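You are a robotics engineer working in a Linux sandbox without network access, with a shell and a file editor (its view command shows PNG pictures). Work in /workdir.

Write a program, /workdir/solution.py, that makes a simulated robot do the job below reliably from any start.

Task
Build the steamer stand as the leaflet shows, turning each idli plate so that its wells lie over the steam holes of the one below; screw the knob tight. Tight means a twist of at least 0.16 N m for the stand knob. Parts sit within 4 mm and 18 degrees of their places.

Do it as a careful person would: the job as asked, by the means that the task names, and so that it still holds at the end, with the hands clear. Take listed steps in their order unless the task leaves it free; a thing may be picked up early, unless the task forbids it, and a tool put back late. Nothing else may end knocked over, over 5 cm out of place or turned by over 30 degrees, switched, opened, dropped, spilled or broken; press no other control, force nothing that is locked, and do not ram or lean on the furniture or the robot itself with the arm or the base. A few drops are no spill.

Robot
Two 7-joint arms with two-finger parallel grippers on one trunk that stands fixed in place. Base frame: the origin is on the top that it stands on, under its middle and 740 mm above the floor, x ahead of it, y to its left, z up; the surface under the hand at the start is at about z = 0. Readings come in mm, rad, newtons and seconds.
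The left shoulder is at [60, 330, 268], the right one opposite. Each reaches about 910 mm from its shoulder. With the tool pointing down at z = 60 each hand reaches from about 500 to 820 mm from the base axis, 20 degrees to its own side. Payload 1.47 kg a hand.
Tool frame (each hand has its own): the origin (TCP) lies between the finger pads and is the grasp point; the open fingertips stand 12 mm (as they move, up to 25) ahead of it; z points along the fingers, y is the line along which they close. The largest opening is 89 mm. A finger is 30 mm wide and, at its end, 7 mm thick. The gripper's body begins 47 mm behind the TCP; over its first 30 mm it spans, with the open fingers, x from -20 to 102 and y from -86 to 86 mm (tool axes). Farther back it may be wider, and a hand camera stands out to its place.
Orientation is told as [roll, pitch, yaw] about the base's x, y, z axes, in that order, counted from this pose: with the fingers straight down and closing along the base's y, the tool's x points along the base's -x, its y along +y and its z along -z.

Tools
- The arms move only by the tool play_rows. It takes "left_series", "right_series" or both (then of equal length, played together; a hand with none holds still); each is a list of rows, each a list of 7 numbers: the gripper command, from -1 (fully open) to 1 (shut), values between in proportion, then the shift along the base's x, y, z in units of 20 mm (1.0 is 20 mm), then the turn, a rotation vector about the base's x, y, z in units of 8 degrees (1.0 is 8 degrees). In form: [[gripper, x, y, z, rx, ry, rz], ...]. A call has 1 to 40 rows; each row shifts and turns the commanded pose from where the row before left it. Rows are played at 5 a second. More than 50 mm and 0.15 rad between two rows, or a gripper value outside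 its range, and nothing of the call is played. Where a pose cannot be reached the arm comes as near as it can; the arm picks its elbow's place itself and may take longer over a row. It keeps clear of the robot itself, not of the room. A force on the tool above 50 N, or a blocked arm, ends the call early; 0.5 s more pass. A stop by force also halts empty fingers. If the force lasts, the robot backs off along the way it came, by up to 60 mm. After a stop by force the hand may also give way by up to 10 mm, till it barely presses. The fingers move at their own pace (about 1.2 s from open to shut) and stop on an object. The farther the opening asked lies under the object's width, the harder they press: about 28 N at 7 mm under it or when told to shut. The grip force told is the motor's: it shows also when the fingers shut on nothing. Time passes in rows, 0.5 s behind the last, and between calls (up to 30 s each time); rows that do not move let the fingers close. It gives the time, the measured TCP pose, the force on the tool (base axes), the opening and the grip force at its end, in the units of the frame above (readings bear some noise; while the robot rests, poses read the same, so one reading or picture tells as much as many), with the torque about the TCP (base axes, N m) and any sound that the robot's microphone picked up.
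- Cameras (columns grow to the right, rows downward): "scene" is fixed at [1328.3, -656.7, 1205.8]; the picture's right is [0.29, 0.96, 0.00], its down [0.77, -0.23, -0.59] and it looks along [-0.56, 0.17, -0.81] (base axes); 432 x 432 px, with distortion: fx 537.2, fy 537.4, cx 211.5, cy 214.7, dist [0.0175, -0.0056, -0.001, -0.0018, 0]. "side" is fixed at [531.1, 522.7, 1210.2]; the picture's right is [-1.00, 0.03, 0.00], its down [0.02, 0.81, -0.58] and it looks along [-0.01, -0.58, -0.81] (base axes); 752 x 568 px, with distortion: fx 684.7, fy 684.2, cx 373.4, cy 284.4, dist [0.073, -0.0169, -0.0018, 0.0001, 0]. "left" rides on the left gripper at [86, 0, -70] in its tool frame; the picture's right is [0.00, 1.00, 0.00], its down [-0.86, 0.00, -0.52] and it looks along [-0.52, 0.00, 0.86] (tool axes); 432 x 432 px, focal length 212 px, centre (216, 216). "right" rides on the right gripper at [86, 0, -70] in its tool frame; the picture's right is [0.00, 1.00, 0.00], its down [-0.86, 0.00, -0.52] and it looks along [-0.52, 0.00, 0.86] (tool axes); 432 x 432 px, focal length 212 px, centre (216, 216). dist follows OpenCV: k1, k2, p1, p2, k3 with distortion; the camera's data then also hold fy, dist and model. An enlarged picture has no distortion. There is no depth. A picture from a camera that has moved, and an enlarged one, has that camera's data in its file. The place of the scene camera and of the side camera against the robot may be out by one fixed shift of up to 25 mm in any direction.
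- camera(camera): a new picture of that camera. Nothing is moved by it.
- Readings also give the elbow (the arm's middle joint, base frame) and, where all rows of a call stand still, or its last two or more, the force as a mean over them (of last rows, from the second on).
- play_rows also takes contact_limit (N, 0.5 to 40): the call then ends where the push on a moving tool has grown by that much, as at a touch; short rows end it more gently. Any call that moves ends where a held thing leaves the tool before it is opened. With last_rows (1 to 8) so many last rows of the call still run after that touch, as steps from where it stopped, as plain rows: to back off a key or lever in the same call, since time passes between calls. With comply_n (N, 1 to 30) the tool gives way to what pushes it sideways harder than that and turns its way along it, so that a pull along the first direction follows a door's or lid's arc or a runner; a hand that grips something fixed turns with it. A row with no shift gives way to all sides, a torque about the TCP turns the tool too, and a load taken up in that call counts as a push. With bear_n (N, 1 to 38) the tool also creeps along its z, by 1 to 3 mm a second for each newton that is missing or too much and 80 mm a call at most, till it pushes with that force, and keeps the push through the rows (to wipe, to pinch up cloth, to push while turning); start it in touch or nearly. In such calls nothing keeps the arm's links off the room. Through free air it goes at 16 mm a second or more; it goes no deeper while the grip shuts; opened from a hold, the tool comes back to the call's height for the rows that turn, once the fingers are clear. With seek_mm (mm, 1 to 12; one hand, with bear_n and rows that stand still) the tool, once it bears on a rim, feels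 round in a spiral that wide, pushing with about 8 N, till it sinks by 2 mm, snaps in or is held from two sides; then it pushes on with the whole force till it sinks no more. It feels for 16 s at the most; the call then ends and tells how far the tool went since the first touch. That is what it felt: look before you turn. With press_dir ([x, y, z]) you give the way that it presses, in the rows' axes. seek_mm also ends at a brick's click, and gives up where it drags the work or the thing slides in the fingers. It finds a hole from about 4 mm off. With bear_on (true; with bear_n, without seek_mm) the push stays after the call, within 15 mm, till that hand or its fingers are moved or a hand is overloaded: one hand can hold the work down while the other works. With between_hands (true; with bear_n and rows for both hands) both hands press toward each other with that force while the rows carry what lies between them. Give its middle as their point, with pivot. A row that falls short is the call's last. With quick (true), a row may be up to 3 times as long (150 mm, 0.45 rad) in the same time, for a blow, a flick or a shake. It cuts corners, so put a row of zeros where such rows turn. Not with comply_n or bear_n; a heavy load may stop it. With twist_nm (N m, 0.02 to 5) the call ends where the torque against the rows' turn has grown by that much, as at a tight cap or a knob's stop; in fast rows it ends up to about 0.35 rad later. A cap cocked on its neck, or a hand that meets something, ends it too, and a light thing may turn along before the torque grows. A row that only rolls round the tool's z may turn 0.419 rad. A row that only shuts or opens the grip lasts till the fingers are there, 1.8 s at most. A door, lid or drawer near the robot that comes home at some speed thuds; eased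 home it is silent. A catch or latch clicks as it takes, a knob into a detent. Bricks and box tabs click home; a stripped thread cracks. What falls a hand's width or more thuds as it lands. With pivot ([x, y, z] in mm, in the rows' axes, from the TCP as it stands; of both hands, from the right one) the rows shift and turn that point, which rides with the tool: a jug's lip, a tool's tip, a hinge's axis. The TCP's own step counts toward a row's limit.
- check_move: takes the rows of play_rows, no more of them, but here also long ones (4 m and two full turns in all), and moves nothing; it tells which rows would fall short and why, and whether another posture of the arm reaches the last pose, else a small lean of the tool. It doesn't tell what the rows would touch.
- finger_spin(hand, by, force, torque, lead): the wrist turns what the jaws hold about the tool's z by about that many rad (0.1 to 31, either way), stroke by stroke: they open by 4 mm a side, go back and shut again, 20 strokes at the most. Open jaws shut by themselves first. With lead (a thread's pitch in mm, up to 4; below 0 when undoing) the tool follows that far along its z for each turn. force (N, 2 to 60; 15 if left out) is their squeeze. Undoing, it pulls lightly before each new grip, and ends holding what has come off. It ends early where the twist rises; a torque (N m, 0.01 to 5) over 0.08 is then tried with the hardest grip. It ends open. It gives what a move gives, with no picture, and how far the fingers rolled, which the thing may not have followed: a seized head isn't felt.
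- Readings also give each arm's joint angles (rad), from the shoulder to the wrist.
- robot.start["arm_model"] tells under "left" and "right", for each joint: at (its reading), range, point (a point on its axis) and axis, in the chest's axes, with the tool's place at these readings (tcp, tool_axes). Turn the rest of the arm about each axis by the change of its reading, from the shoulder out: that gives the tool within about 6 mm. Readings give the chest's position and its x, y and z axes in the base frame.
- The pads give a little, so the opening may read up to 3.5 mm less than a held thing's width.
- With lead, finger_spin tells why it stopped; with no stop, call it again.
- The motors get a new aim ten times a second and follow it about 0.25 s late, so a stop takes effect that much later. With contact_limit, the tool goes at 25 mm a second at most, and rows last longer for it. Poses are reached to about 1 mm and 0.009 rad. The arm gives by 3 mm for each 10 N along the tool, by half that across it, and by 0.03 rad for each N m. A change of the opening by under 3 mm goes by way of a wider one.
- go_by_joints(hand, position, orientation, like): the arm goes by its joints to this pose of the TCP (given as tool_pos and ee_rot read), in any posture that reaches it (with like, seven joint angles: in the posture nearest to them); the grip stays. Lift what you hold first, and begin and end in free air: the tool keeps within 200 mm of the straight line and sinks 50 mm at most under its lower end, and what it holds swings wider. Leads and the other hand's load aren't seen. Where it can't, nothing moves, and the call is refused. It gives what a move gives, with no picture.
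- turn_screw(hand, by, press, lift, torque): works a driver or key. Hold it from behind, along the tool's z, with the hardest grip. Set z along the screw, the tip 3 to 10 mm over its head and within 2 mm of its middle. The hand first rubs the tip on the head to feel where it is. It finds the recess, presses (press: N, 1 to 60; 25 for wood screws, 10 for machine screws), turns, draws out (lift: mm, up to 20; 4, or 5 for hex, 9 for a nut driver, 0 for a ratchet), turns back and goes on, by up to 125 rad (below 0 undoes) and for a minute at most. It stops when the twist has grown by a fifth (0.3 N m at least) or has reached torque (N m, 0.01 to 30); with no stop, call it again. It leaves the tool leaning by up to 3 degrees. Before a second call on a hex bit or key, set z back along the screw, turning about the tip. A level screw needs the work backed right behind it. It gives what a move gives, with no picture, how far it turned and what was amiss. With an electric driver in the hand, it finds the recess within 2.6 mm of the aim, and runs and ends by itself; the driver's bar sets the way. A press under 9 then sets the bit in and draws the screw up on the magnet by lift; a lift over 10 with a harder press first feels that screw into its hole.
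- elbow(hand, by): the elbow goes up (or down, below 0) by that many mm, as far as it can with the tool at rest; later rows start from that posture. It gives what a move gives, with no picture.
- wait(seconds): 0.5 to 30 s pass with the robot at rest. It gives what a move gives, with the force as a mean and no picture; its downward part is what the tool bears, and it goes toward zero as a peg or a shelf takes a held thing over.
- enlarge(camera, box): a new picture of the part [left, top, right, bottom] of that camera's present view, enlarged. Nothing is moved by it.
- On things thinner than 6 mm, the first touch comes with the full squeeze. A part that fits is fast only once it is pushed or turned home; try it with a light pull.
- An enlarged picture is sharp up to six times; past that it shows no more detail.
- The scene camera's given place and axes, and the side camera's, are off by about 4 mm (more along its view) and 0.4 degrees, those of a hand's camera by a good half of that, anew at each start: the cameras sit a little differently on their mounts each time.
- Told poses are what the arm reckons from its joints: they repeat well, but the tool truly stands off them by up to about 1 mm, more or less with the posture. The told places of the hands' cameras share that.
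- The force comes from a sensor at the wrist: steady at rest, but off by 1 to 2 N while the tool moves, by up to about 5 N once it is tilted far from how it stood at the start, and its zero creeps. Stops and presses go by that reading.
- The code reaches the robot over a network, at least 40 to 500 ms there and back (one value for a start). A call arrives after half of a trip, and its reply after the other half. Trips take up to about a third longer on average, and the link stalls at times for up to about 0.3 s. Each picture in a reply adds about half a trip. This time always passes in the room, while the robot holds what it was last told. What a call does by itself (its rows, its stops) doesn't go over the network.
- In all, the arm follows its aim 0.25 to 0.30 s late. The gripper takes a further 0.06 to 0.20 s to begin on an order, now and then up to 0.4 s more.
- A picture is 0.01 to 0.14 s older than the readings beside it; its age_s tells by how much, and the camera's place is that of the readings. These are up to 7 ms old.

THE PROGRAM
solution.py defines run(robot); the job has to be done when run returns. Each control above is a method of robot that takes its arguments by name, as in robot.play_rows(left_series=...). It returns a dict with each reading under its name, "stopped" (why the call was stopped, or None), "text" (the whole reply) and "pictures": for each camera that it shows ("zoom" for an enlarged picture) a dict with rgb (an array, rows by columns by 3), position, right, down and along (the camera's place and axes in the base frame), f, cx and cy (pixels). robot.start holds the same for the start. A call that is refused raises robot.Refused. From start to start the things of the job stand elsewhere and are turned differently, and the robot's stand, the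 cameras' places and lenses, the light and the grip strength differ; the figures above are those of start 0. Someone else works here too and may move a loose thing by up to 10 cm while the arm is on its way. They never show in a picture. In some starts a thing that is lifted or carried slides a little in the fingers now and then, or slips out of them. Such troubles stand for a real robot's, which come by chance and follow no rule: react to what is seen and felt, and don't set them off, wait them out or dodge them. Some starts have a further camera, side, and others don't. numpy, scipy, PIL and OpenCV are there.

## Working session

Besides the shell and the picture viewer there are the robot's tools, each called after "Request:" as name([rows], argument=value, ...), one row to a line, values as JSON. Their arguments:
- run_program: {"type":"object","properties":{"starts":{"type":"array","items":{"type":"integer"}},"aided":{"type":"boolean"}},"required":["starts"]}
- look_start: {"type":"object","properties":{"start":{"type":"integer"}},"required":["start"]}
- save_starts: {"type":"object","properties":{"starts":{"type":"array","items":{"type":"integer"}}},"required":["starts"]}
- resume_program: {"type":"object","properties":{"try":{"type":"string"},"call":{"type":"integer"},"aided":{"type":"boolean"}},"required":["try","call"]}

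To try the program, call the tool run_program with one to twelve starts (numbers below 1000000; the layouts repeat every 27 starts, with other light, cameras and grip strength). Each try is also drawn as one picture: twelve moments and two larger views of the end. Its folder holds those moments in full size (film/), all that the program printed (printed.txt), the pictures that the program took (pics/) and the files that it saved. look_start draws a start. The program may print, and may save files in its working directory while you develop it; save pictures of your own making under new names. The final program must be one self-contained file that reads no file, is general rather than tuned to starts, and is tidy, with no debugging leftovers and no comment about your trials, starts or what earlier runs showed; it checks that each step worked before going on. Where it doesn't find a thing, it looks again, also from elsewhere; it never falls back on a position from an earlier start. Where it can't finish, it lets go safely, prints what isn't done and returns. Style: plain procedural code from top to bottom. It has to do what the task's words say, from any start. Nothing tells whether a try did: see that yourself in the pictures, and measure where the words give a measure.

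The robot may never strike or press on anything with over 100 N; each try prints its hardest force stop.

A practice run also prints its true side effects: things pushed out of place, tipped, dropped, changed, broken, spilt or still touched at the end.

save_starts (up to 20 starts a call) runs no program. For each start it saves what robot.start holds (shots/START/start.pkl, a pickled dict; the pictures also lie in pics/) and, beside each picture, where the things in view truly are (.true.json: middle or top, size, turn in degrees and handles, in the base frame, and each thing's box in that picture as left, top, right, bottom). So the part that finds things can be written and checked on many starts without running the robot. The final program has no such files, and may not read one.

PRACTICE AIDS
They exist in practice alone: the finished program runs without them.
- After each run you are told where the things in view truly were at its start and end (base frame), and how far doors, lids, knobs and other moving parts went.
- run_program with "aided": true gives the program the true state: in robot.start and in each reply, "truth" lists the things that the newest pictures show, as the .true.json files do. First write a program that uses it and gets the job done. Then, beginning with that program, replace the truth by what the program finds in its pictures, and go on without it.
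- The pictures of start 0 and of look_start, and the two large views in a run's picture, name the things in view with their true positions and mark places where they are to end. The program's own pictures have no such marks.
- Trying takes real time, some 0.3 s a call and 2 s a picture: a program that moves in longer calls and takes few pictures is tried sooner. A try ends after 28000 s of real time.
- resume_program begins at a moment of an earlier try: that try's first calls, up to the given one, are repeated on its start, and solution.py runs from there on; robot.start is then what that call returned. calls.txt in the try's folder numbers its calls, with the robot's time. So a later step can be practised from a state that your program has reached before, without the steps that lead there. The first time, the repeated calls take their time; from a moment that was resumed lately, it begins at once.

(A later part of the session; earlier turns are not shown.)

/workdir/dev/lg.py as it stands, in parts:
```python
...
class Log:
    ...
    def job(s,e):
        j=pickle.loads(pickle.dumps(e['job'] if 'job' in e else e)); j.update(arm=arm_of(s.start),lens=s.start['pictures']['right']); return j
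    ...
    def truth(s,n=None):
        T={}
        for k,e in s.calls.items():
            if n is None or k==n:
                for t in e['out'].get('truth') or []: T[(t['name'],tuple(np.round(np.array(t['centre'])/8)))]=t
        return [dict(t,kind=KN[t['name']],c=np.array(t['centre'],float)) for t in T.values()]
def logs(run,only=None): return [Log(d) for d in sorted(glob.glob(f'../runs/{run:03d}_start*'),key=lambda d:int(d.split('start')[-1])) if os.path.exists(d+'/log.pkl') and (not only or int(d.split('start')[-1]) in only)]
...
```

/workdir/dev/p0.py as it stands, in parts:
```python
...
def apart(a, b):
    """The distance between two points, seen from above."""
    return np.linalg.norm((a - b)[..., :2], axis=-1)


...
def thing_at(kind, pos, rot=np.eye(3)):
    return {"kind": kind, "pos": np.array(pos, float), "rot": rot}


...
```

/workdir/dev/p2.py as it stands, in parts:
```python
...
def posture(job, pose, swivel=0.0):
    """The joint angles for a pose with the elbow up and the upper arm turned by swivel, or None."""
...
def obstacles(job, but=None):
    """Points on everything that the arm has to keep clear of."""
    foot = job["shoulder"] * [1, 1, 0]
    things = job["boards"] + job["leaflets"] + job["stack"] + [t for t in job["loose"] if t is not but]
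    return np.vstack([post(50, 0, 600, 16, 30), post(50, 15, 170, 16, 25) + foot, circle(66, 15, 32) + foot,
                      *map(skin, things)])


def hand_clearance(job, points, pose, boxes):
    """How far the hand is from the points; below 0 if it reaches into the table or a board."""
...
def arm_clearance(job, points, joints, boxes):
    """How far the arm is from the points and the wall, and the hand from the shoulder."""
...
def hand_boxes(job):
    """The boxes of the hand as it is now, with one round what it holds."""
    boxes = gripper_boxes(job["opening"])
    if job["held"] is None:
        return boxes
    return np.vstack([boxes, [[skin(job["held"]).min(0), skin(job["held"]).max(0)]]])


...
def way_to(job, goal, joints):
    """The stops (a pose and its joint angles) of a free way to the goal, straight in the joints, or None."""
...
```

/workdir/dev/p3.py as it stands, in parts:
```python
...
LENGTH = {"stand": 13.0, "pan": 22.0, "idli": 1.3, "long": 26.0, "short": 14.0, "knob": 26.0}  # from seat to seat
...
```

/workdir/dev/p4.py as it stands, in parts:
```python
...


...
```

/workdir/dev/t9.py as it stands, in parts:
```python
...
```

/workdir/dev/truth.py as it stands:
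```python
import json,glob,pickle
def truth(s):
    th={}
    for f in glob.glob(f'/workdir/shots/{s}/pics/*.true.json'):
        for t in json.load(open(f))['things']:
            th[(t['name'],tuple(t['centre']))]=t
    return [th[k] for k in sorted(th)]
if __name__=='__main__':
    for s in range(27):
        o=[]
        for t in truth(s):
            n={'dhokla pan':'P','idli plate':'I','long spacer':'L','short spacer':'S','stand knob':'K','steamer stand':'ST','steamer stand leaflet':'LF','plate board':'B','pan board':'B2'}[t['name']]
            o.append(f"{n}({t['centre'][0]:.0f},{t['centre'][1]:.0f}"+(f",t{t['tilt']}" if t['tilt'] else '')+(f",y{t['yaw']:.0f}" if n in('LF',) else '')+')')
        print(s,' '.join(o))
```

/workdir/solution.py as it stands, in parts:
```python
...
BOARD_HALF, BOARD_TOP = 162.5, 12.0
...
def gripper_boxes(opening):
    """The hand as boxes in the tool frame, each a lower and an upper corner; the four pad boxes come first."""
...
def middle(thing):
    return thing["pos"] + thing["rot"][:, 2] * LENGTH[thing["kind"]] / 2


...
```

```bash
        found += [fitted([view], guess, [8, 8, 6, 10, 10, 10 * (kind == "idli")])
                  for guess in matches(view, field, guesses, 12)[:4]]
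    return best(found)


def is_brass(view, thing):
    colours = view["rgb"][covered(view, [thing], 0) & (view["clear"] > 0)]
    yellow = (colours[:, :2].mean(1) - colours[:, 2]) / (colours.max(1) + 40)
    return np.sum(yellow > 0.23) > 0.15 * len(colours)


def small_part_in(view, near, reach, floor, kinds=(*SPACERS, "knob")):
    """The spacer or knob, standing or lying, that best explains the view near a place."""
    field, found = edge_field(view), []
    for kind in kinds:
        standing = [thing_at(kind, [*near[:2], floor], about(Z, yaw)) for yaw in range(0, 45 if kind == "knob" else 1, 9)]
        lying = [about(Z, yaw) @ about(Y, 90) for yaw in range(0, 360 if kind == "knob" else 180, 12)]
        lying = [thing_at(kind, [*near[:2], floor + RADIUS[kind]] - rot[:, 2] * LENGTH[kind] / 2, rot) for rot in lying]
        for guesses in (standing, lying):
            for guess in matches(view, field, guesses, reach)[:2]:
                thing = fitted([view], guess, [3, 3, 4, 0, 0, 8 * (len(guesses) > 1)])
                found.append({**thing, "score": thing["score"] * (is_brass(view, thing) == (kind == "short"))})
    return best(found)


def settled(job, view, thing):
    """A small part, put at the height at which it rests on the table or on a board."""
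    level = middle(thing)[2] - (RADIUS[thing["kind"]] if is_lying(thing) else LENGTH[thing["kind"]] / 2)
    sight = middle(thing) - view["eye"]
    floor = floor_height(job["boards"], middle(thing) + sight * (BOARD_TOP / 2 - level) / sight[2], 4)
    guess = {**thing, "pos": thing["pos"] + sight * (floor - level) / sight[2], "floor": float(floor)}
    return fitted([view], guess, [3, 3, 0.3, 0, 0, 5 * (is_lying(thing) or thing["kind"] == "knob")])


def find_fixtures(job):
    """Finds the boards, which are darker than the table, and the leaflet, which is warmer."""
    levels = [from_above(look(job), 560, 4) for viewpoint in VIEWPOINTS[::-1] if visit(job, viewpoint)]
    boards = [matches(level, edge_field(level, [-0.15] * 3),
                      [thing_at("board", level["eye"] * [1, 1, 0], about(Z, yaw)) for yaw in range(0, 90, 2)], 240, 1)[0]
              for level in levels]
    for board in sorted(boards, key=lambda thing: -thing["score"]):
        if board["score"] > 0.28 and all(apart(board["pos"], other["pos"]) > 2 * BOARD_HALF for other in job["boards"]):
            job["boards"].append(board)
    for level in levels:
        behind = level["eye"] * [1, 1, 0] - OUTWARD * ((level["eye"] - job["shoulder"]) @ OUTWARD - 150)
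        leaflet = matches(level, edge_field(level, [0.8, 0, -0.5]) * ~covered(level, job["boards"], 3),
                          [thing_at("leaflet", behind, about(Z, yaw)) for yaw in range(15, 76, 2)], 220, 1)[0]
        if leaflet["score"] > 0.35:
            job["leaflets"] = [best(job["leaflets"] + [leaflet])]


def missing_kinds(job):
    """The kinds of which fewer have been found than are still needed."""
    found = [thing["kind"] for thing in job["stack"] + job["loose"]]
    return {kind for kind in ORDER if found.count(kind) < ORDER.count(kind)}


def find_parts(job, view, extent):
    """Adds the parts that a wide view shows, each checked in an enlarged view."""
    def is_new(place, kind):
        return (abs((place - view["eye"]) @ ALONG) < extent and is_shown(open_view, project(view, place))[0] and
                110 < apart(place, job["shoulder"]) < 990 and (place - job["shoulder"]) @ OUTWARD > -60 and
                all(apart(place, middle(t)) > 0.75 * (RADIUS[t["kind"]] + RADIUS[kind]) for t in job["stack"] + job["loose"]))

    open_view = {"clear": view["clear"] * ~covered(view, job["leaflets"], 0)}
    for place in ring_places(view, "rim", 30):
        if missing_kinds(job) & set(DISCS) and is_new(place, "pan"):
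            disc = disc_in(look(job, place, 85), [*place[:2], 33], 14)
            if disc["score"] > 0.48:
                job["loose"].append(disc)
    for place in [place for place in spot_places(job, view) if is_new(place, "long")][:30]:
        if is_new(place, "long"):
            close = look(job, place, 40)
            part = small_part_in(close, place, 14, BOARD_TOP / 2)
            if part["score"] > 0.5 and is_new(middle(part), part["kind"]):
                job["loose"].append(settled(job, close, part))


def survey(job):
    """Finds the loose parts anew, from further viewpoints too if some are missing."""
    job["loose"], views = [], []
    for viewpoint in VIEWPOINTS + OTHER_VIEWPOINTS:
        if (viewpoint in VIEWPOINTS or missing_kinds(job)) and visit(job, viewpoint):
            views.append(look(job))
            for name in ("boards", "leaflets"):
                job[name] = [fitted(views, thing, [8, 8, 0, 0, 0, 3]) for thing in job[name]]
            find_parts(job, views[-1], 160 if viewpoint == VIEWPOINTS[0] else 280)


def rod_in(view, pos, reach):
    guess = matches(view, edge_field(view), [thing_at("tip", pos)], reach)[0]
    return fitted([view], guess, [5, 5, 1, 0, 0, 0])


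def put_stack(job, pos):
    shift = pos - job["stack"][0]["pos"]
    for thing in job["stack"]:
        thing["pos"] = thing["pos"] + shift


def find_stand(job):
    """Looks for the stand by its widest ring and its rod, and tells whether it was found."""
    rims = [t["pos"][2] + RIM_HEIGHT[t["kind"]] for t in job["stack"] if t["kind"] in DISCS]
    for viewpoint in VIEWPOINTS[:1] + OTHER_VIEWPOINTS[1:] + VIEWPOINTS[1:]:
        if not visit(job, viewpoint):
            continue
        view = look(job)
        for place in (ring_places(view, "rim", rims[-1]) if rims else ring_places(view, "foot", 0))[:6]:
            place = place * [1, 1, 0]
            if is_shown(view, project(view, place + ROD_TOP * Z))[0]:
                rod = rod_in(look(job, place + ROD_TOP * Z, 30), place, 14)
                if rod["score"] > 0.55:
                    job["stack"] = job["stack"] or [thing_at("stand", rod["pos"])]
                    put_stack(job, rod["pos"])
                    return True
    return False


def calibrate(job):
    """Works out how the hand's camera sits on its mount, from views of the rod's tip from all round."""
    stand, sightings = job["stack"][0]["pos"], []
    bearing = heading(stand - job["shoulder"])
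    for yaw, lean, distance, aside in ((130, 5, 150, 0), (85, -8, 150, 30), (180, 30, 230, -60),
                                       (285, 0, 145, -20), (240, -8, 220, 70), (170, -6, 150, 0)):
        rot = hand_rot(bearing + yaw, lean)
        if travel(job, pose_for_eye(stand + ROD_TOP * Z + rot @ (aside * Y - distance * CAMERA_AXES[:, 2]), rot)):
            view = look(job, stand + ROD_TOP * Z, 28)
            rod = rod_in(view, stand, 18)
            if rod["score"] > 0.45:
                sightings.append((view, project(view, rod["pos"] + ROD_TOP * Z)))

    def misses(unknown):
        tip, gaps = stand * [1, 1, 0] + (floor_height(job["boards"], stand) + ROD_TOP) * Z + unknown[6:], []
        for view, pixel in sightings:
            camera = {**camera_at({**job, "mount": unknown[:6]}, view["pose"]), "f": view["f"], "centre": view["centre"]}
            gaps += list((project(camera, tip) - pixel) * np.linalg.norm(tip - camera["eye"]) / view["f"])
        return np.concatenate([gaps, 0.4 * unknown / [3, 3, 3, 0.004, 0.004, 0.004, 50, 50, 0.5]])

    if len(sightings) < 4:
        return False
    result = least_squares(misses, np.zeros(9))
    if abs(result.fun[:-9]).max() > 1.2:
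        return False
    job["mount"] = result.x[:6]
    put_stack(job, stand * [1, 1, 0] + floor_height(job["boards"], stand) * Z + result.x[6:])
    return True

E
cat > p4.py <<'E'

# ---------------------------------------------------------------- picking a part up

GRIPPED = {"pan": (1, 10), "idli": (1, 10), "long": (13, 21), "short": (13, 21), "knob": (28, 36)}  # the opening
PINCH = np.array([0.0, 0.0, 20.0])  # about where the pads hold a part, in the tool frame


def seat_of(job):
    """Where the next part comes to rest on the stand."""
    top = job["stack"][-1]
    return np.append(job["stack"][0]["pos"][:2], top["pos"][2] + LENGTH[top["kind"]])


def rod_room(held, opening):
    """How far the rod can reach through a held part before it comes near the hand."""
    for length in range(10, 230, 5):
        if box_distance(gripper_boxes(opening)[6:], (held["pos"] + length * held["rot"][:, 2])[None]) < 8:
            return length
    return np.inf


def rim_grasps(thing):
    """Ways to pinch a disc's rim. A roll toward its middle lengthens the arm's reach."""
    for roll in (0, 12, 19, 25, 31) if thing["kind"] == "pan" else (0, 10):
        height, depth = (15, 9 - roll / 10) if thing["kind"] == "pan" else (6.5, 3.2 - roll / 10)
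        for angle in range(0, 360, 12):
            frame = thing["rot"] @ about(Z, angle - heading(thing["rot"][:, 0]))
            rot = frame @ DOWN @ about(X, -roll)
            pos = thing["pos"] + frame @ [0, -67.2, height] + rot[:, 2] * (depth - fingertips(5))
            yield {"cost": 1.5 * roll, "pose": (pos, rot), "opening": 22 - roll / 10, "away": -rot[:, 2]}


def side_grasps(thing, rod_length):
    """Ways to grip a small part across its hole. A lean lets the rod pass by the hand."""
    kind, length = thing["kind"], LENGTH[thing["kind"]]
    tip = fingertips(2 * RADIUS[kind])
    if is_lying(thing):
        axes = [thing["rot"][:, 2] * side for side in ((1,) if kind == "knob" else (1, -1))]
        frames, leans = [np.column_stack([-Z, np.cross(Z, axis), axis]) for axis in axes], (-33, -40, -47, -55)
    else:
        frames, leans = [about(Z, yaw) for yaw in range(0, 360, 15)], (0,) if kind == "knob" else (0, -22, -33, -40)
    for lean in leans:
        slope = np.sin(np.radians(-lean))
        for across in (0, 4, -4, -7, 9, -9) + ((12, 15) if lean < -30 else ()):
            for height in {"long": (8, 13.5, 17), "short": (3, 5.5), "knob": (13.5,)}[kind]:
                # The end of the pads crosses the part's axis at this height, so far from their middle.
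                tool = hand_rot(0, lean)
                held = to_tool((height * Z - tool @ [across, 0, tip], tool), thing_at(kind, np.zeros(3)))
                contact = min(length - height, (15.5 + across) / max(slope, 0.01))
                overhang = max(0, (15.5 - across) * slope + 2 - height)
                if contact < 8 or rod_room(held, 2 * RADIUS[kind]) < rod_length:
                    continue
                cost = (-lean / 4 + 1.5 * max(0, 14 - contact) + 2 * overhang +
                        abs(across) * (3 if kind == "knob" else 0 if lean else 1))
                for frame in frames:
                    for spare in (14, 8):
                        yield {"cost": cost + 14 - spare, "opening": 2 * RADIUS[kind] + spare, "away": Z,
                               "pose": pose_that_puts(held, middle(thing) - frame[:, 2] * length / 2, frame)}


def plan_grasp(job, things, rod_length, turn_cost=0.04):
    """The best grasp of any of the things that the arm can get to, or None."""
    grasps, chosen = [], None
    for thing in things:
        points = obstacles(job, but=thing)
        for grasp in rim_grasps(thing) if thing["kind"] in DISCS else side_grasps(thing, rod_length):
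            turn = np.degrees(np.arccos(np.clip((np.sum(grasp["pose"][1] * job["pose"][1]) - 1) / 2, -1, 1)))
            strain = max(0, abs(apart(grasp["pose"][0], job["shoulder"]) - 480) - 150) / 5
            grasps.append({**grasp, "thing": thing, "points": points,
                           "cost": grasp["cost"] + turn_cost * turn + strain + 25 * thing.get("misses", 0)})
    for grasp in sorted(grasps, key=lambda grasp: grasp["cost"]):
        if chosen and grasp["cost"] > chosen["cost"] - 1:
            break
        (pos, rot), boxes = grasp["pose"], gripper_boxes(grasp["opening"])
        gap = hand_clearance(job, grasp["points"], (pos, rot), boxes)
        grasp["cost"] += 0.4 * max(0, 12 - gap) ** 2
        if gap < 2.5 or (chosen and grasp["cost"] > chosen["cost"] - 1):
            continue
        near = pos + 30 * grasp["away"], rot
        hover = within_ring(job, near[0] + 75 * Z, 310, 900), rot
        way = way_down(job, hover, straight(hover, near) + straight(near, (pos, rot)), grasp.pop("points"), boxes, 2.5)
        if way:
            chosen = {**grasp, "near": near, "hover": hover, "way": way}
    return chosen


def look_again(job, thing):
    """Brings a thing's pose up to date from close by, and tells whether it is still about there."""
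    kind = thing["kind"]
    if kind in DISCS:
        rim = thing["pos"] + thing["rot"][:, 2] * RIM_HEIGHT[kind]
        view = look(job, rim, 85)
        found = best([disc_in(view, rim, 20, [kind]), fitted([view], thing, [4, 4, 4, 5, 5, 5 * (kind == "idli")])])
    else:
        view = look(job, middle(thing), 45)
        found = small_part_in(view, middle(thing), 12, thing["floor"], [kind])
        if found["score"] > 0.4:
            found = settled(job, view, found)
    if found["score"] > 0.4:
        thing.update(found)
    return found["score"] > 0.4


def is_holding(job):
    """Whether the fingers still have their part; forgets it if not."""
    if job["held"] is not None and not GRIPPED[job["held"]["kind"]][0] < job["opening"] < GRIPPED[job["held"]["kind"]][1]:
        job["held"] = None
    return job["held"] is not None


def take(job, grasp):
    """Goes down from the hovering pose, grips and comes up again; tells whether the part came along."""
    thing = grasp["thing"]
    if play(job, straight(job["pose"], grasp["near"])):
        play(job, straight(job["pose"], grasp["pose"], 4), contact_limit=6)
        if np.linalg.norm(job["pose"][0] - grasp["pose"][0]) < 2.5:
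            job["held"] = to_tool(job["pose"], thing)
            set_opening(job, 0)
            if is_holding(job):
                job["loose"] = [other for other in job["loose"] if other is not thing]
            else:
                set_opening(job, grasp["opening"])
    play(job, straight(job["pose"], grasp["near"], 10) + straight(grasp["near"], grasp["hover"], 20))
    return is_holding(job)


def measure_held(job):
    """Brings the pose of the part in the hand up to date, and tells whether it was seen there."""
    held, job["held"] = job["held"], None
    disc = held["kind"] in DISCS
    view = look(job, middle(from_tool(job["pose"], held)), 75 if disc else 30)
    turns = [about(X, roll) @ about(Y, pitch) for roll in (range(-36, 13, 3) if disc else [0])
             for pitch in (0, 7, -7, 14, -14)]
    guesses = [from_tool(view["pose"], {**held, "pos": PINCH + turn @ (held["pos"] - PINCH), "rot": turn @ held["rot"]})
               for turn in turns]
    slack = [3, 2, 2, 5, 5, 5 * (held["kind"] == "idli")] if disc else [1.5, 1, 1.5, 1, 4, 10 * (held["kind"] == "knob")]
    unmoved = fitted([view], from_tool(view["pose"], held), slack, view["pose"][1])
    found = best(fitted([view], guess, slack, view["pose"][1]) for guess in matches(view, edge_field(view), guesses, 9)[:4])
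    found = unmoved if unmoved["score"] > found["score"] - 0.03 else found
    job["held"] = to_tool(view["pose"], found) if found["score"] > 0.3 else held
    return found["score"] > 0.3


def fetch(job, kind):
    """Picks up a part of this kind, if it can in a grip that lets it go all the way down the rod."""
    rod_length = job["stack"][0]["pos"][2] + ROD_TOP - seat_of(job)[2]
    things = [thing for thing in job["loose"] if thing["kind"] == kind]
    grasp = plan_grasp(job, things, rod_length)
    if grasp is None:
        rod_length = 0
        grasp = plan_grasp(job, things, rod_length)
    for _ in range(4):
        if grasp is None:
            break
        set_opening(job, grasp["opening"])
        thing = grasp["thing"]
        if not (go(job, grasp["way"]) and look_again(job, thing)):
            break
        opening, grasp = grasp["opening"], plan_grasp(job, [thing], rod_length, turn_cost=1.0)
        if grasp and np.linalg.norm(grasp["hover"][0] - job["pose"][0]) < 25 and len(straight(job["pose"], grasp["hover"])) < 4:
            if grasp["opening"] != opening:
                set_opening(job, grasp["opening"])
            if take(job, grasp):
                return True
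            thing["misses"] = thing.get("misses", 0) + 1
            if not any(other is thing for other in job["loose"]):
                break
    return False


# ---------------------------------------------------------------- putting a part down

def finger_overhang(job, rot):
    """How far above its seat the held part has to stay so that the fingertips keep off that level."""
    lowest = (box_corners(gripper_boxes(job["opening"])[:2]) - job["held"]["pos"]) @ rot[2]
    return max(0.0, 1.0 - lowest.min())


def lower_to(job, pose, step, limit):
    """Goes gently to a pose and tells how far above it the hand ended."""
    play(job, straight(job["pose"], pose, step), contact_limit=limit)
    return job["pose"][0][2] - pose[0][2]


def let_go(job, height):
    """Opens the fingers a little and takes the hand up to this height."""
    disc = job["held"]["kind"] in DISCS
    set_opening(job, job["opening"] + (11 if disc else 12))
    job["held"] = None
    shift_by(job, Z * max(height - job["pose"][0][2], 30), 20)


def set_down(job):
    """Stands the held part on the freest place of a board, and tells whether it did."""
    held, points = job["held"], obstacles(job)
    others = points[points[:, 2] > BOARD_TOP + 0.5]
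    reach = BOARD_HALF - RADIUS[held["kind"]] - 15
    places = [board["pos"] + board["rot"] @ [x, y, BOARD_TOP + 13 * (held["kind"] == "idli")] for board in job["boards"]
              for x in np.linspace(-reach, reach, 8) for y in np.linspace(-reach, reach, 8)]
    places.sort(key=lambda p: abs(apart(p, job["shoulder"]) - 470) / 5 - min(apart(others, p).min(), 150))
    for place in [p for p in places if apart(others, p).min() > RADIUS[held["kind"]] + 10][:12]:
        poses = [pose_that_puts(held, place, about(Z, spin)) for spin in range(0, 360, 20)]
        for pos, rot in sorted(poses, key=lambda pose: -np.sum(pose[1] * job["pose"][1])):
            pos = pos + Z * (finger_overhang(job, rot) + 0.5)
            hover = pos + 70 * Z, rot
            way = way_down(job, hover, straight(hover, (pos, rot)), points, gripper_boxes(job["opening"] + 12), 5)
            if way:
                if not go(job, way):
                    return False
                if lower_to(job, (pos + 4 * Z, rot), 5, 5) < 2:
                    lower_to(job, (pos - 2 * Z, rot), 1, 2.5)
                if not is_holding(job):
                    return False
                job["loose"].append({**from_tool(job["pose"], held), "floor": BOARD_TOP})
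                let_go(job, hover[0][2] + 20)
                return True
    return False


def plan_threading(job):
    """The turn about the rod at which the held part goes on, and a way to above the rod, or None."""
    held, seat = job["held"], seat_of(job)
    below = [thing for thing in job["stack"] if thing["kind"] == "idli"]
    spins = range(0, 360, 15)
    if held["kind"] == "idli" and below:
        spins = heading(below[-1]["rot"][:, 0]) + np.array([60, 180, 300])
    points = obstacles({**job, "stack": []})
    bearing = heading(seat - job["shoulder"])

    def cost(spin):
        rot = about(Z, spin) @ held["rot"].T
        return (abs(wrapped(heading(rot[:, 0]) - heading(job["pose"][1][:, 0]))) +
                3 * max(0, abs(wrapped(heading(rot[:, 0]) - bearing)) - 130))

    for spin in sorted(spins, key=cost):
        pos, rot = pose_that_puts(held, seat, about(Z, spin))
        poses = sighting_poses(job, spin)
        entry = pose_that_puts(held, tip_of(job) + 20 * Z, about(Z, spin))
        way = way_down(job, poses[0], straight(*poses) + straight(poses[1], entry) + straight(entry, (pos + 3 * Z, rot)),
                       points, gripper_boxes(job["opening"] + 12), 4)
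        if way:
            return spin, way
    return None


def tip_of(job):
    return job["stack"][0]["pos"] + ROD_TOP * Z


def sighting_poses(job, spin):
    """Two poses, turned as for threading, from which the camera sees the rod's tip past the held part."""
    held = job["held"]
    frame = about(Z, heading((about(Z, spin) @ held["rot"].T)[:, 0]))
    offsets = [(-20, -108, 32), (-90, -10, 32)] if held["kind"] in DISCS else [(-40, 45, 60), (-20, -35, 30)]
    return [pose_that_puts(held, tip_of(job) + frame @ offset, about(Z, spin)) for offset in offsets]


def sight_rod(job, spin):
    """Measures the rod's tip from both sighting poses, and tells whether it was about where expected."""
    views = []
    for index in range(2):
        if index and not play(job, straight(job["pose"], sighting_poses(job, spin)[index])):
            return False
        views.append(look(job, tip_of(job), 26))
        rod = rod_in(views[-1], job["stack"][0]["pos"], 12)
        if rod["score"] < 0.45:
            return False
    rod = fitted(views, {**rod, "pos": point_at_height(views[1], project(views[1], rod["pos"] + ROD_TOP * Z), tip_of(job)[2])
                         - ROD_TOP * Z}, [3, 3, 1, 0, 0, 0])
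    if rod["score"] > 0.45:
        put_stack(job, rod["pos"])
    return rod["score"] > 0.45


def thread(job, spin):
    """Feels the held part onto the rod's tip, at the measured place first; tells whether it went on."""
    depth = 3.5 if job["held"]["kind"] == "knob" else 7
    for offset in [np.zeros(3), *circle(1.6, 0, 6), *circle(3, 0, 8)]:
        pos, rot = pose_that_puts(job["held"], tip_of(job) + offset, about(Z, spin))
        if not play(job, straight(job["pose"], (pos + 18 * Z, rot))):
            return False
        look(job, tip_of(job), 30)
        if lower_to(job, (pos + 3 * Z, rot), 4, 4) < 2 and lower_to(job, (pos - depth * Z, rot), 1.2, 6) < 1.5:
            return is_holding(job)
        if not is_holding(job):
            return False
        shift_by(job, Z * (pos[2] + 18 - job["pose"][0][2]))
        measure_held(job)
    return False


def slide_down(job):
    """Takes the threaded part down the rod to its seat, and tells whether it got there."""
    pos, rot = job["pose"]
    pos = pos + Z * (seat_of(job)[2] - from_tool(job["pose"], job["held"])["pos"][2] + finger_overhang(job, rot))
    if lower_to(job, (pos + 6 * Z, rot), 5, 8) > 3:
        return False
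    return lower_to(job, (pos - 4 * Z, rot), 1, 2.5) < 6


def place(job):
    """Puts the held part on the stand, and tells whether it did."""
    measure_held(job)
    plan = plan_threading(job)
    if plan is None or not go(job, plan[1]) or not is_holding(job):
        return False
    if not sight_rod(job, plan[0]):
        if is_holding(job):
            find_stand(job)
        return False
    measure_held(job)
    if not thread(job, plan[0]):
        return False
    if job["held"]["kind"] == "knob":
        return True
    top = job["pose"][0][2] + 45
    if not slide_down(job):
        shift_by(job, Z * (top - job["pose"][0][2]), 10)
        return False
    part = from_tool(job["pose"], job["held"])
    print(part["kind"], round(part["pos"][2] - seat_of(job)[2], 1), end="; ")
    job["stack"].append(part)
    let_go(job, top)
    look(job, middle(part), 80)
    return True


def begin(robot):
    """Raises both hands, parks the left one and returns the state of the job."""
    job = {"robot": robot, "arm": arm_of(robot.start), "lens": robot.start["pictures"]["right"], "mount": np.zeros(6),
           "grip": -1.0, "held": None, "boards": [], "leaflets": [], "loose": [], "stack": []}
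    job["shoulder"] = job["arm"]["points"][0]
    left, right = np.array(robot.start["left_tool_pos"]), np.array(robot.start["right_tool_pos"])
    note(job, robot.play_rows(
        left_series=[row(-1, Z * (340 - left[2]) / 4)] * 4 + [row(-1, (380 - left) * [1, 1, 0] / 12, 0.05 * Z)] * 12,
        right_series=[row(-1, Z * (350 - right[2]) / 4)] * 4 + [row(-1)] * 12))
    return job


def run(robot):
    job = begin(robot)
    find_fixtures(job)
    if not any(find_stand(job) and calibrate(job) for _ in range(3)):
        return print("no stand")
    survey(job)
    for kind in ORDER[1:]:
        for attempt in range(3):
            if not is_holding(job) and not fetch(job, kind):
                print("FETCH", kind, _ST["n"])
                set_opening(job, 89)
                survey(job)
                continue
            if kind == "knob" and job["held"]["rot"][2, 2] > -0.95:
                measure_held(job)
                set_down(job)
                continue
            if place(job):
                break
            print("PLACE", kind, _ST["n"])
        else:
            return
E
sed -i 's/ grasp held_pose thread lower sight_rod/ take measure_held thread slide_down place plan_threading sight_rod/' dbg.py
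cat > mk.sh <<'E'
cd /workdir/dev; if [ "$1" = final ]; then cat p0.py p1.py p2.py p3.py p4.py > ../solution.py; else cat p0.py p1.py p2.py p3.py p4.py $1 dbg.py > ../solution.py; fi; python -m py_compile ../solution.py; wc -l ../solution.py
E
sh mk.sh; sed -i 's/r\[.score.\]<.5:/r["score"]<.55:/' t7.py; python t7.py | tail -12
cat > t9.py <<'E'
from lg import *
from truth import truth
L=logs(9,[56])[0]
def scene(s):
    st=pickle.load(open(f'../shots/{s}/start.pkl','rb'))
    job=dict(arm=arm_of(st),boards=[],leaflets=[],stack=[],loose=[],held=None,mount=np.zeros(6),lens=st['pictures']['right']); job['shoulder']=job['arm']['points'][0]; note(job,st)
    for t in truth(s):
        k=KN[t['name']]; c=np.array(t['centre'],float); R=about(Z,t['yaw'])
        if t['name']=='plate board': job['boards']=[thing_at(k,c*[1,1,0],R),thing_at(k,c*[1,1,0]+525*ALONG,about(Z,45))]
        elif k=='leaflet': R=about(Z,t['yaw']-90); job['leaflets']=[thing_at(k,c*[1,1,0]+96.5*R[:,0],R)]
        elif k=='stand': job['stack']=[thing_at(k,c*[1,1,0])]
        elif k=='idli': job['loose'].append(thing_at(k,[*c[:2],25],R))
        elif k=='pan': job['loose'].append(thing_at(k,[*c[:2],12],R))
        elif k!='board':
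            if t['tilt']: R=about(Z,t['yaw']-90)@about(Y,90); c[2]=RADIUS[k]
            job['loose'].append(thing_at(k,c-R[:,2]*LENGTH[k]/2,R))
    return job
if __name__=='__main__':
  for s in (map(int,sys.argv[1:]) if sys.argv[1:] else range(27)):
    job=scene(s); job['pose']=pose_for_eye(880*ALONG+170*OUTWARD+440*Z,hand_rot(135,24)); job['joints']=posture(job,job['pose']); out=[]; t0=time.time()
    for kind in ORDER[1:]:
        rl=ROD_TOP-seat_of(job)[2]; th=[t for t in job['loose'] if t['kind']==kind]; job['opening']=30
        g=plan_grasp(job,th,rl); tag=''
        if not g: g=plan_grasp(job,th,0); tag='!RELOC'
        if not g: out.append('!!NOGRASP '+kind); job['stack'].append(thing_at(kind,seat_of(job))); continue
        job['loose']=[t for t in job['loose'] if t is not g['thing']]; job['held']=to_tool(g['pose'],g['thing']); job['pose'],job['joints']=g['way'][-1]; job['opening']=4 if kind in DISCS else 2*RADIUS[kind]
        tl=round(np.degrees(np.arccos(min(1,-g['pose'][1][2,2]))))
        if kind in DISCS: job['held']=to_tool(next(rim_grasps(g['thing']))['pose'],g['thing'])
        p=plan_threading(job)
        out.append(f"{kind[0]}{tl}{tag}"+'+'*(len(g['way'])-1)+('!!NOTHREAD' if not p else '*'*(len(p[1])-1)))
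        job['stack'].append(thing_at(kind,seat_of(job),about(Z,p[0] if p else 0)))
        if p: job['pose']=pose_that_puts(job['held'],tip_of(job)+38*Z,about(Z,p[0])); job['joints']=joints_for(job['arm'],p[1][-1][1],job['pose'])
        job['held']=None
    print(s,' '.join(out),round(time.time()-t0))
E
python t9.py
```

```text
1247 ../solution.py
78 never zoomed [] travel fails []
idli 45 [0.61 0.65 0.66 0.69 0.7  0.71]
knob 11 [0.55 0.56 0.62 0.65 0.69 0.69]
long 37 [0.57 0.61 0.61 0.62 0.62 0.63]
short 22 [0.69 0.71 0.72 0.76 0.8  0.81]
long-L 6 [0.47 0.62 0.64 0.66 0.68 0.71]
pan 18 [0.77 0.77 0.79 0.8  0.81 0.81]
idli-L 4 [0.77 0.77 0.78 0.81]
pan-L 4 [0.8  0.82 0.83 0.83]
knob-L 1 [0.46]
short-L 2 [0.7  0.76]
366 [(0.45, 'long'), (0.43, 'long'), (0.42, 'long'), (0.42, 'long'), (0.42, 'long'), (0.42, 'knob'), (0.42, 'knob'), (0.41, 'long'), (0.41, 'long'), (0.4, 'long'), (0.4, 'long'), (0.4, 'long'), (0.4, 'long'), (0.4, 'long'), (0.4, 'long')]
0 p0 s40 p25 l40 i0+ l22+* i0 l22+ i0* l22+* i0* s22+* k0* 9
1 p0 s40 p12+ l40 i0* l22 i0+* l33 i0* l0 i0* s0 !!NOGRASP knob 4
2 p0 s40* p12+ l40* i0* l22 i0 l22 i0* l57 i0* s33+ k0+* 4
3 p12 s40 p12 l40+* i0* l22 i0+ l22 i0 l0+* i0 s33 k0+* 5
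4 p0 s40 p12+ l40+ i0* l22+* i0 l35+!!NOTHREAD i0* l35* i0+* s33+* k0+ 4
5 p0 s40+* p12 l40+* i0* l22+* i0 l22 i0 l50!!NOTHREAD i0* s0 k0+* 4
6 p0 s40 p19+ l33+* i0* l22 i0 l22+ i0 !!NOGRASP long i0* s0 k0 4
7 p12 s40 p19 l40 i0* l22 i0+ l22 i0* l0 i0* s33 k57* 5
8 p0 s40 p12 l40+* i0 l22 i0+ l57!!NOTHREAD i0* l22 i0* s0 k0 4
9 p0 s40 p19 l40 i0* l22+* i0+ l22 i0* l0 i0* !!NOGRASP short k0 4
10 p0 s40 p12+ l40+* i0* l22* i0 l22+* i0* l50!!NOTHREAD i0* s0+* k0+* 4
11 p0 s40 p12 l40+* i0* l22 i0+* l22 i0* l0 i0* s33+* k0+ 4
12 p0 s40 p19 l40 i0* l22 i0+* l22 i0* l22+* i0* !!NOGRASP short k0 6
13 p0 s40+ p19 l40+* i0* l22+ i0+ l22* i0 l0 i0 s33+!!NOTHREAD k0+ 11
14 p0 s40 p19 l40+* i0* l33 i0+* l33+* i0 l22+* i0+!!NOTHREAD s0+* k0 5
15 p12 s40+* p12 l40 i0* l22+* i0+ l22 i0 l0 i0* s22+* k0+ 4
16 p12 s40 p19 l40 i0* l22+* i0+ l22+ i0* l0 i0 s22 k0+* 4
17 p0 s40 p12 l40 i0* l22* i0+ l33 i0 l22+!!NOTHREAD i0+ s0+* k0+* 6
18 p0 s40* p19+ l33+* i0+ l22 i0 l33+* i0* l0 i0 s0+ k0+ 3
19 p0 s40 p12 l40 i0* l22+* i0* l22 i0+* l0 i0* !!NOGRASP short k0+* 3
20 p0 s40 p19 l33+ i0 l22 i0+ l33+* i0* l22 i0 s0+* k0+ 5
21 p12 s40* p25+ l40 i0+* l22+ i0* l22 i0 l0 i0!!NOTHREAD s0++* k0+* 5
22 p0 s40+ p19 l40 i0* l22 i0+* l22 i0+ l0 i0 s0 k0+ 3
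23 p12 s40* p12 l40 i0* l33* i0* l33+ i0+* l22 i0 s22 k0+ 6
24 p12 s40 p12 l40 i0* l22* i0+* l22+* i0* l0 i0* s0+* k0+* 4
25 p0 s40 p19+ l40+* i0* l22 i0+ l22* i0* l22 i0* s33 k0+* 7
26 p0 s40 p19 l40 i0* l22 i0+ l22 i0* l22+* i0* s0 k0 4
```

```bash
cd /workdir/dev && wc -l p?.py && python - <<'E'
s=open('p4.py').read()
s=s.replace('''(0,) if kind == "knob" else (0, -22, -33, -40)''','''(0, -22, -33, -40)''')
s=s.replace('''                cost = (-lean / 4 + 1.5 * max(0, 14 - contact) + 2 * overhang +
                        abs(across) * (3 if kind == "knob" else 0 if lean else 1))
''','''                cost = -lean / 4 + 1.5 * max(0, 14 - contact) + 2 * overhang + abs(across) * (lean == 0)
                if kind == "knob" and (lean or across):
                    cost += 50  # it would have to be gripped anew for screwing
''')
s=s.replace('''        points = obstacles(job, but=thing)
''','''        points = obstacles(job, but=thing)
        # Things close to the stand go first, since the growing stack hems them in.
        wait = 0.7 * min(apart(thing["pos"], job["stack"][0]["pos"]), 170) + 25 * thing.get("misses", 0)
''').replace('''            grasps.append({**grasp, "thing": thing, "points": points,
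                           "cost": grasp["cost"] + turn_cost * turn + strain + 25 * thing.get("misses", 0)})''','''            grasps.append({**grasp, "thing": thing, "points": points,
                           "cost": grasp["cost"] + turn_cost * turn + strain + wait})''')
open('p4.py','w').write(s)
s=open('t9.py').read()
s=s.replace("job['loose'].append(thing_at(k,c-R[:,2]*LENGTH[k]/2,R))\n","""job['loose'].append(thing_at(k,c-R[:,2]*LENGTH[k]/2,R))
    if s in BO: job['boards']=BO[s]
""").replace("L=logs(9,[56])[0]","BO={int(L.name)%27:L.end['boards'] for L in logs(9)}")
s=s.replace("        out.append(f\"{kind[0]}","""        if not p and sys.argv[1:]:
            for sp in range(0,360,45):
                h=sighting_poses(job,sp)[0]; q=posture(job,h); print(sp,h[0].round(),q,q is not None and (round(hand_clearance(job,obstacles(job),h,hand_boxes(job)),1),round(arm_clearance(job,obstacles(job),q,hand_boxes(job))),way_to(job,h,q) is not None))
            print('from',job['pose'][0],job['joints'],hand_clearance(job,obstacles(job),job['pose'],hand_boxes(job)),arm_clearance(job,obstacles(job),job['joints'],hand_boxes(job)))
        out.append(f\"{kind[0]}""")
open('t9.py','w').write(s)
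E
python t9.py 1 4 6 9 12 14 19
```

```text
   81 p0.py
  225 p1.py
  340 p2.py
  201 p3.py
  361 p4.py
 1208 total
1 p0 s40 p12+ l40 i0 l22 i0+ l22 i0* l0 i0* s0 k22+* 5
0 [ 537. -331.  275.] None False
45 [ 564. -306.  275.] [-0.4   0.47  0.    2.41  2.1   2.07 -2.87] (np.float64(0.0), 33, False)
90 [ 565. -269.  275.] [-0.37  0.8   0.    1.8   1.63  2.27 -2.46] (np.float64(0.0), 20, False)
135 [ 540. -242.  275.] None False
180 [ 503. -241.  275.] None False
225 [ 476. -266.  275.] None False
270 [ 475. -303.  275.] [ 0.62  0.72  0.    1.95 -1.34  2.39  2.56] (np.float64(0.0), 41, False)
315 [ 500. -330.  275.] [ 0.56  0.4   0.    2.55 -1.91  2.13  2.93] (np.float64(0.0), 41, False)
from [ 544.01 -143.72  136.37] [ 0.54  0.19  0.    2.18 -0.9   0.76  1.89] 28.707915843610476 41.453874735911995
4 p0 s40+* p12 l40 i0* l22+ i0* l35* i0* l35+!!NOTHREAD i0+* s0+ k0+* 4
6 p0 s40 p19+ l33+* i0* l33 i0 l22+ i0 !!NOGRASP long i0* s0 k0 4
9 p0 s40 p19 l40+* i0* l22 i0+ l22 i0* l0 i0* !!NOGRASP short k0 3
12 p0 s40 p19 l33 i0 l22+* i0 l22 i0* l0 i0* !!NOGRASP short k0 3
14 p0 s40 p19 l40+* i0* l22* i0* l33 i0 l0 i0* s0+* k0 3
19 p0 s40 p12 l33+* i0+* l22 i0* l22 i0* l0 i0* !!NOGRASP short k0+* 4
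```

```bash
cd /workdir/dev && wc -l p?.py && grep -n "wait = \|cost += 50" p4.py
cat > t10.py <<'E'
from t9 import *
for s,kind,sel in ((6,'long',is_lying),(9,'short',lambda t:True),(12,'short',is_lying),(19,'short',is_lying)):
    job=scene(s)
    for t in job['loose']:
        if t['kind']==kind and sel(t):
            pts=obstacles(job,but=t); G=list(side_grasps(t,0)); gaps=np.array([hand_clearance(job,pts,g['pose'],gripper_boxes(g['opening'])) for g in G])
            print(s,middle(t),t['rot'][:,2],'to board',[round(abs((middle(t)-b['pos'])@b['rot'])[:2].max()-BOARD_HALF,1) for b in job['boards']],len(G),np.sort(gaps)[::-1][:6],'r',apart(t['pos'],job['shoulder']).round())
            for i in np.argsort(-gaps)[:3]:
                g=G[i]; h=(g['pose'][0]+105*Z,g['pose'][1]); print('   z',g['pose'][1][:,2],posture(job,g['pose']),posture(job,h))
E
python t10.py
```

```text
   81 p0.py
  225 p1.py
  340 p2.py
  201 p3.py
  364 p4.py
 1211 total
55:                    cost += 50  # it would have to be gripped anew for screwing
68:        wait = 0.7 * min(apart(thing["pos"], job["stack"][0]["pos"]), 170) + 25 * thing.get("misses", 0)
6 [ 682.  -305.     8.6] [ 0.69 -0.72  0.  ] to board [np.float64(182.2), np.float64(23.2)] 372 [11.5  11.4  10.52 10.37  9.55  9.5 ] r 614.0
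   z [-0.47  0.49 -0.73] None None
   z [-0.47  0.49 -0.73] None None
   z [-0.4   0.41 -0.82] None None
9 [ 649. -250.    7.] [0. 0. 1.] to board [np.float64(184.6), np.float64(4.0)] 2688 [0. 0. 0. 0. 0. 0.] r 594.0
   z [ 0.45 -0.45 -0.77] [ 0.28  0.59  0.    1.94 -1.25  0.63 -1.02] [ 0.3   0.37  0.    1.98 -1.03  0.72 -1.28]
   z [ 0.45 -0.45 -0.77] [ 0.28  0.59  0.    1.94 -1.25  0.63 -1.02] [ 0.3   0.37  0.    1.98 -1.03  0.72 -1.28]
   z [-0.45  0.45 -0.77] None None
9 [ 759. -399.   19.] [0. 0. 1.] to board [np.float64(369.4), np.float64(-74.8)] 2688 [68.57 68.55 68.4  68.39 63.59 63.57] r 702.0
   z [ 0.  0. -1.] [-0.11  1.04  0.    0.99 -0.    1.11 -0.89] [-0.11  0.96  0.    0.84 -0.    1.35 -0.89]
   z [ 0.  0. -1.] [-0.11  1.04  0.    0.99 -0.    1.11 -0.89] [-0.11  0.96  0.    0.84 -0.    1.35 -0.89]
   z [ 0.  0. -1.] [-0.11  1.04  0.    0.99 -0.    1.11 -0.89] [-0.11  0.96  0.    0.84 -0.    1.34 -0.89]
12 [ 787.  -347.     8.6] [0.87 0.5  0.  ] to board [np.float64(297.7), np.float64(14.8)] 248 [5.26 5.26 4.37 4.37 4.32 4.32] r 721.0
   z [-0.73 -0.42 -0.54] None None
   z [-0.73 -0.42 -0.54] None None
   z [-0.73 -0.42 -0.54] None None
19 [ 763.  -256.     8.6] [-0.67 -0.74  0.  ] to board [np.float64(256.4), np.float64(13.8)] 248 [8.04 8.04 7.77 7.77 6.89 6.89] r 712.0
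   z [-0.56 -0.62 -0.54] None None
   z [-0.56 -0.62 -0.54] None None
   z [-0.56 -0.62 -0.54] None None
```

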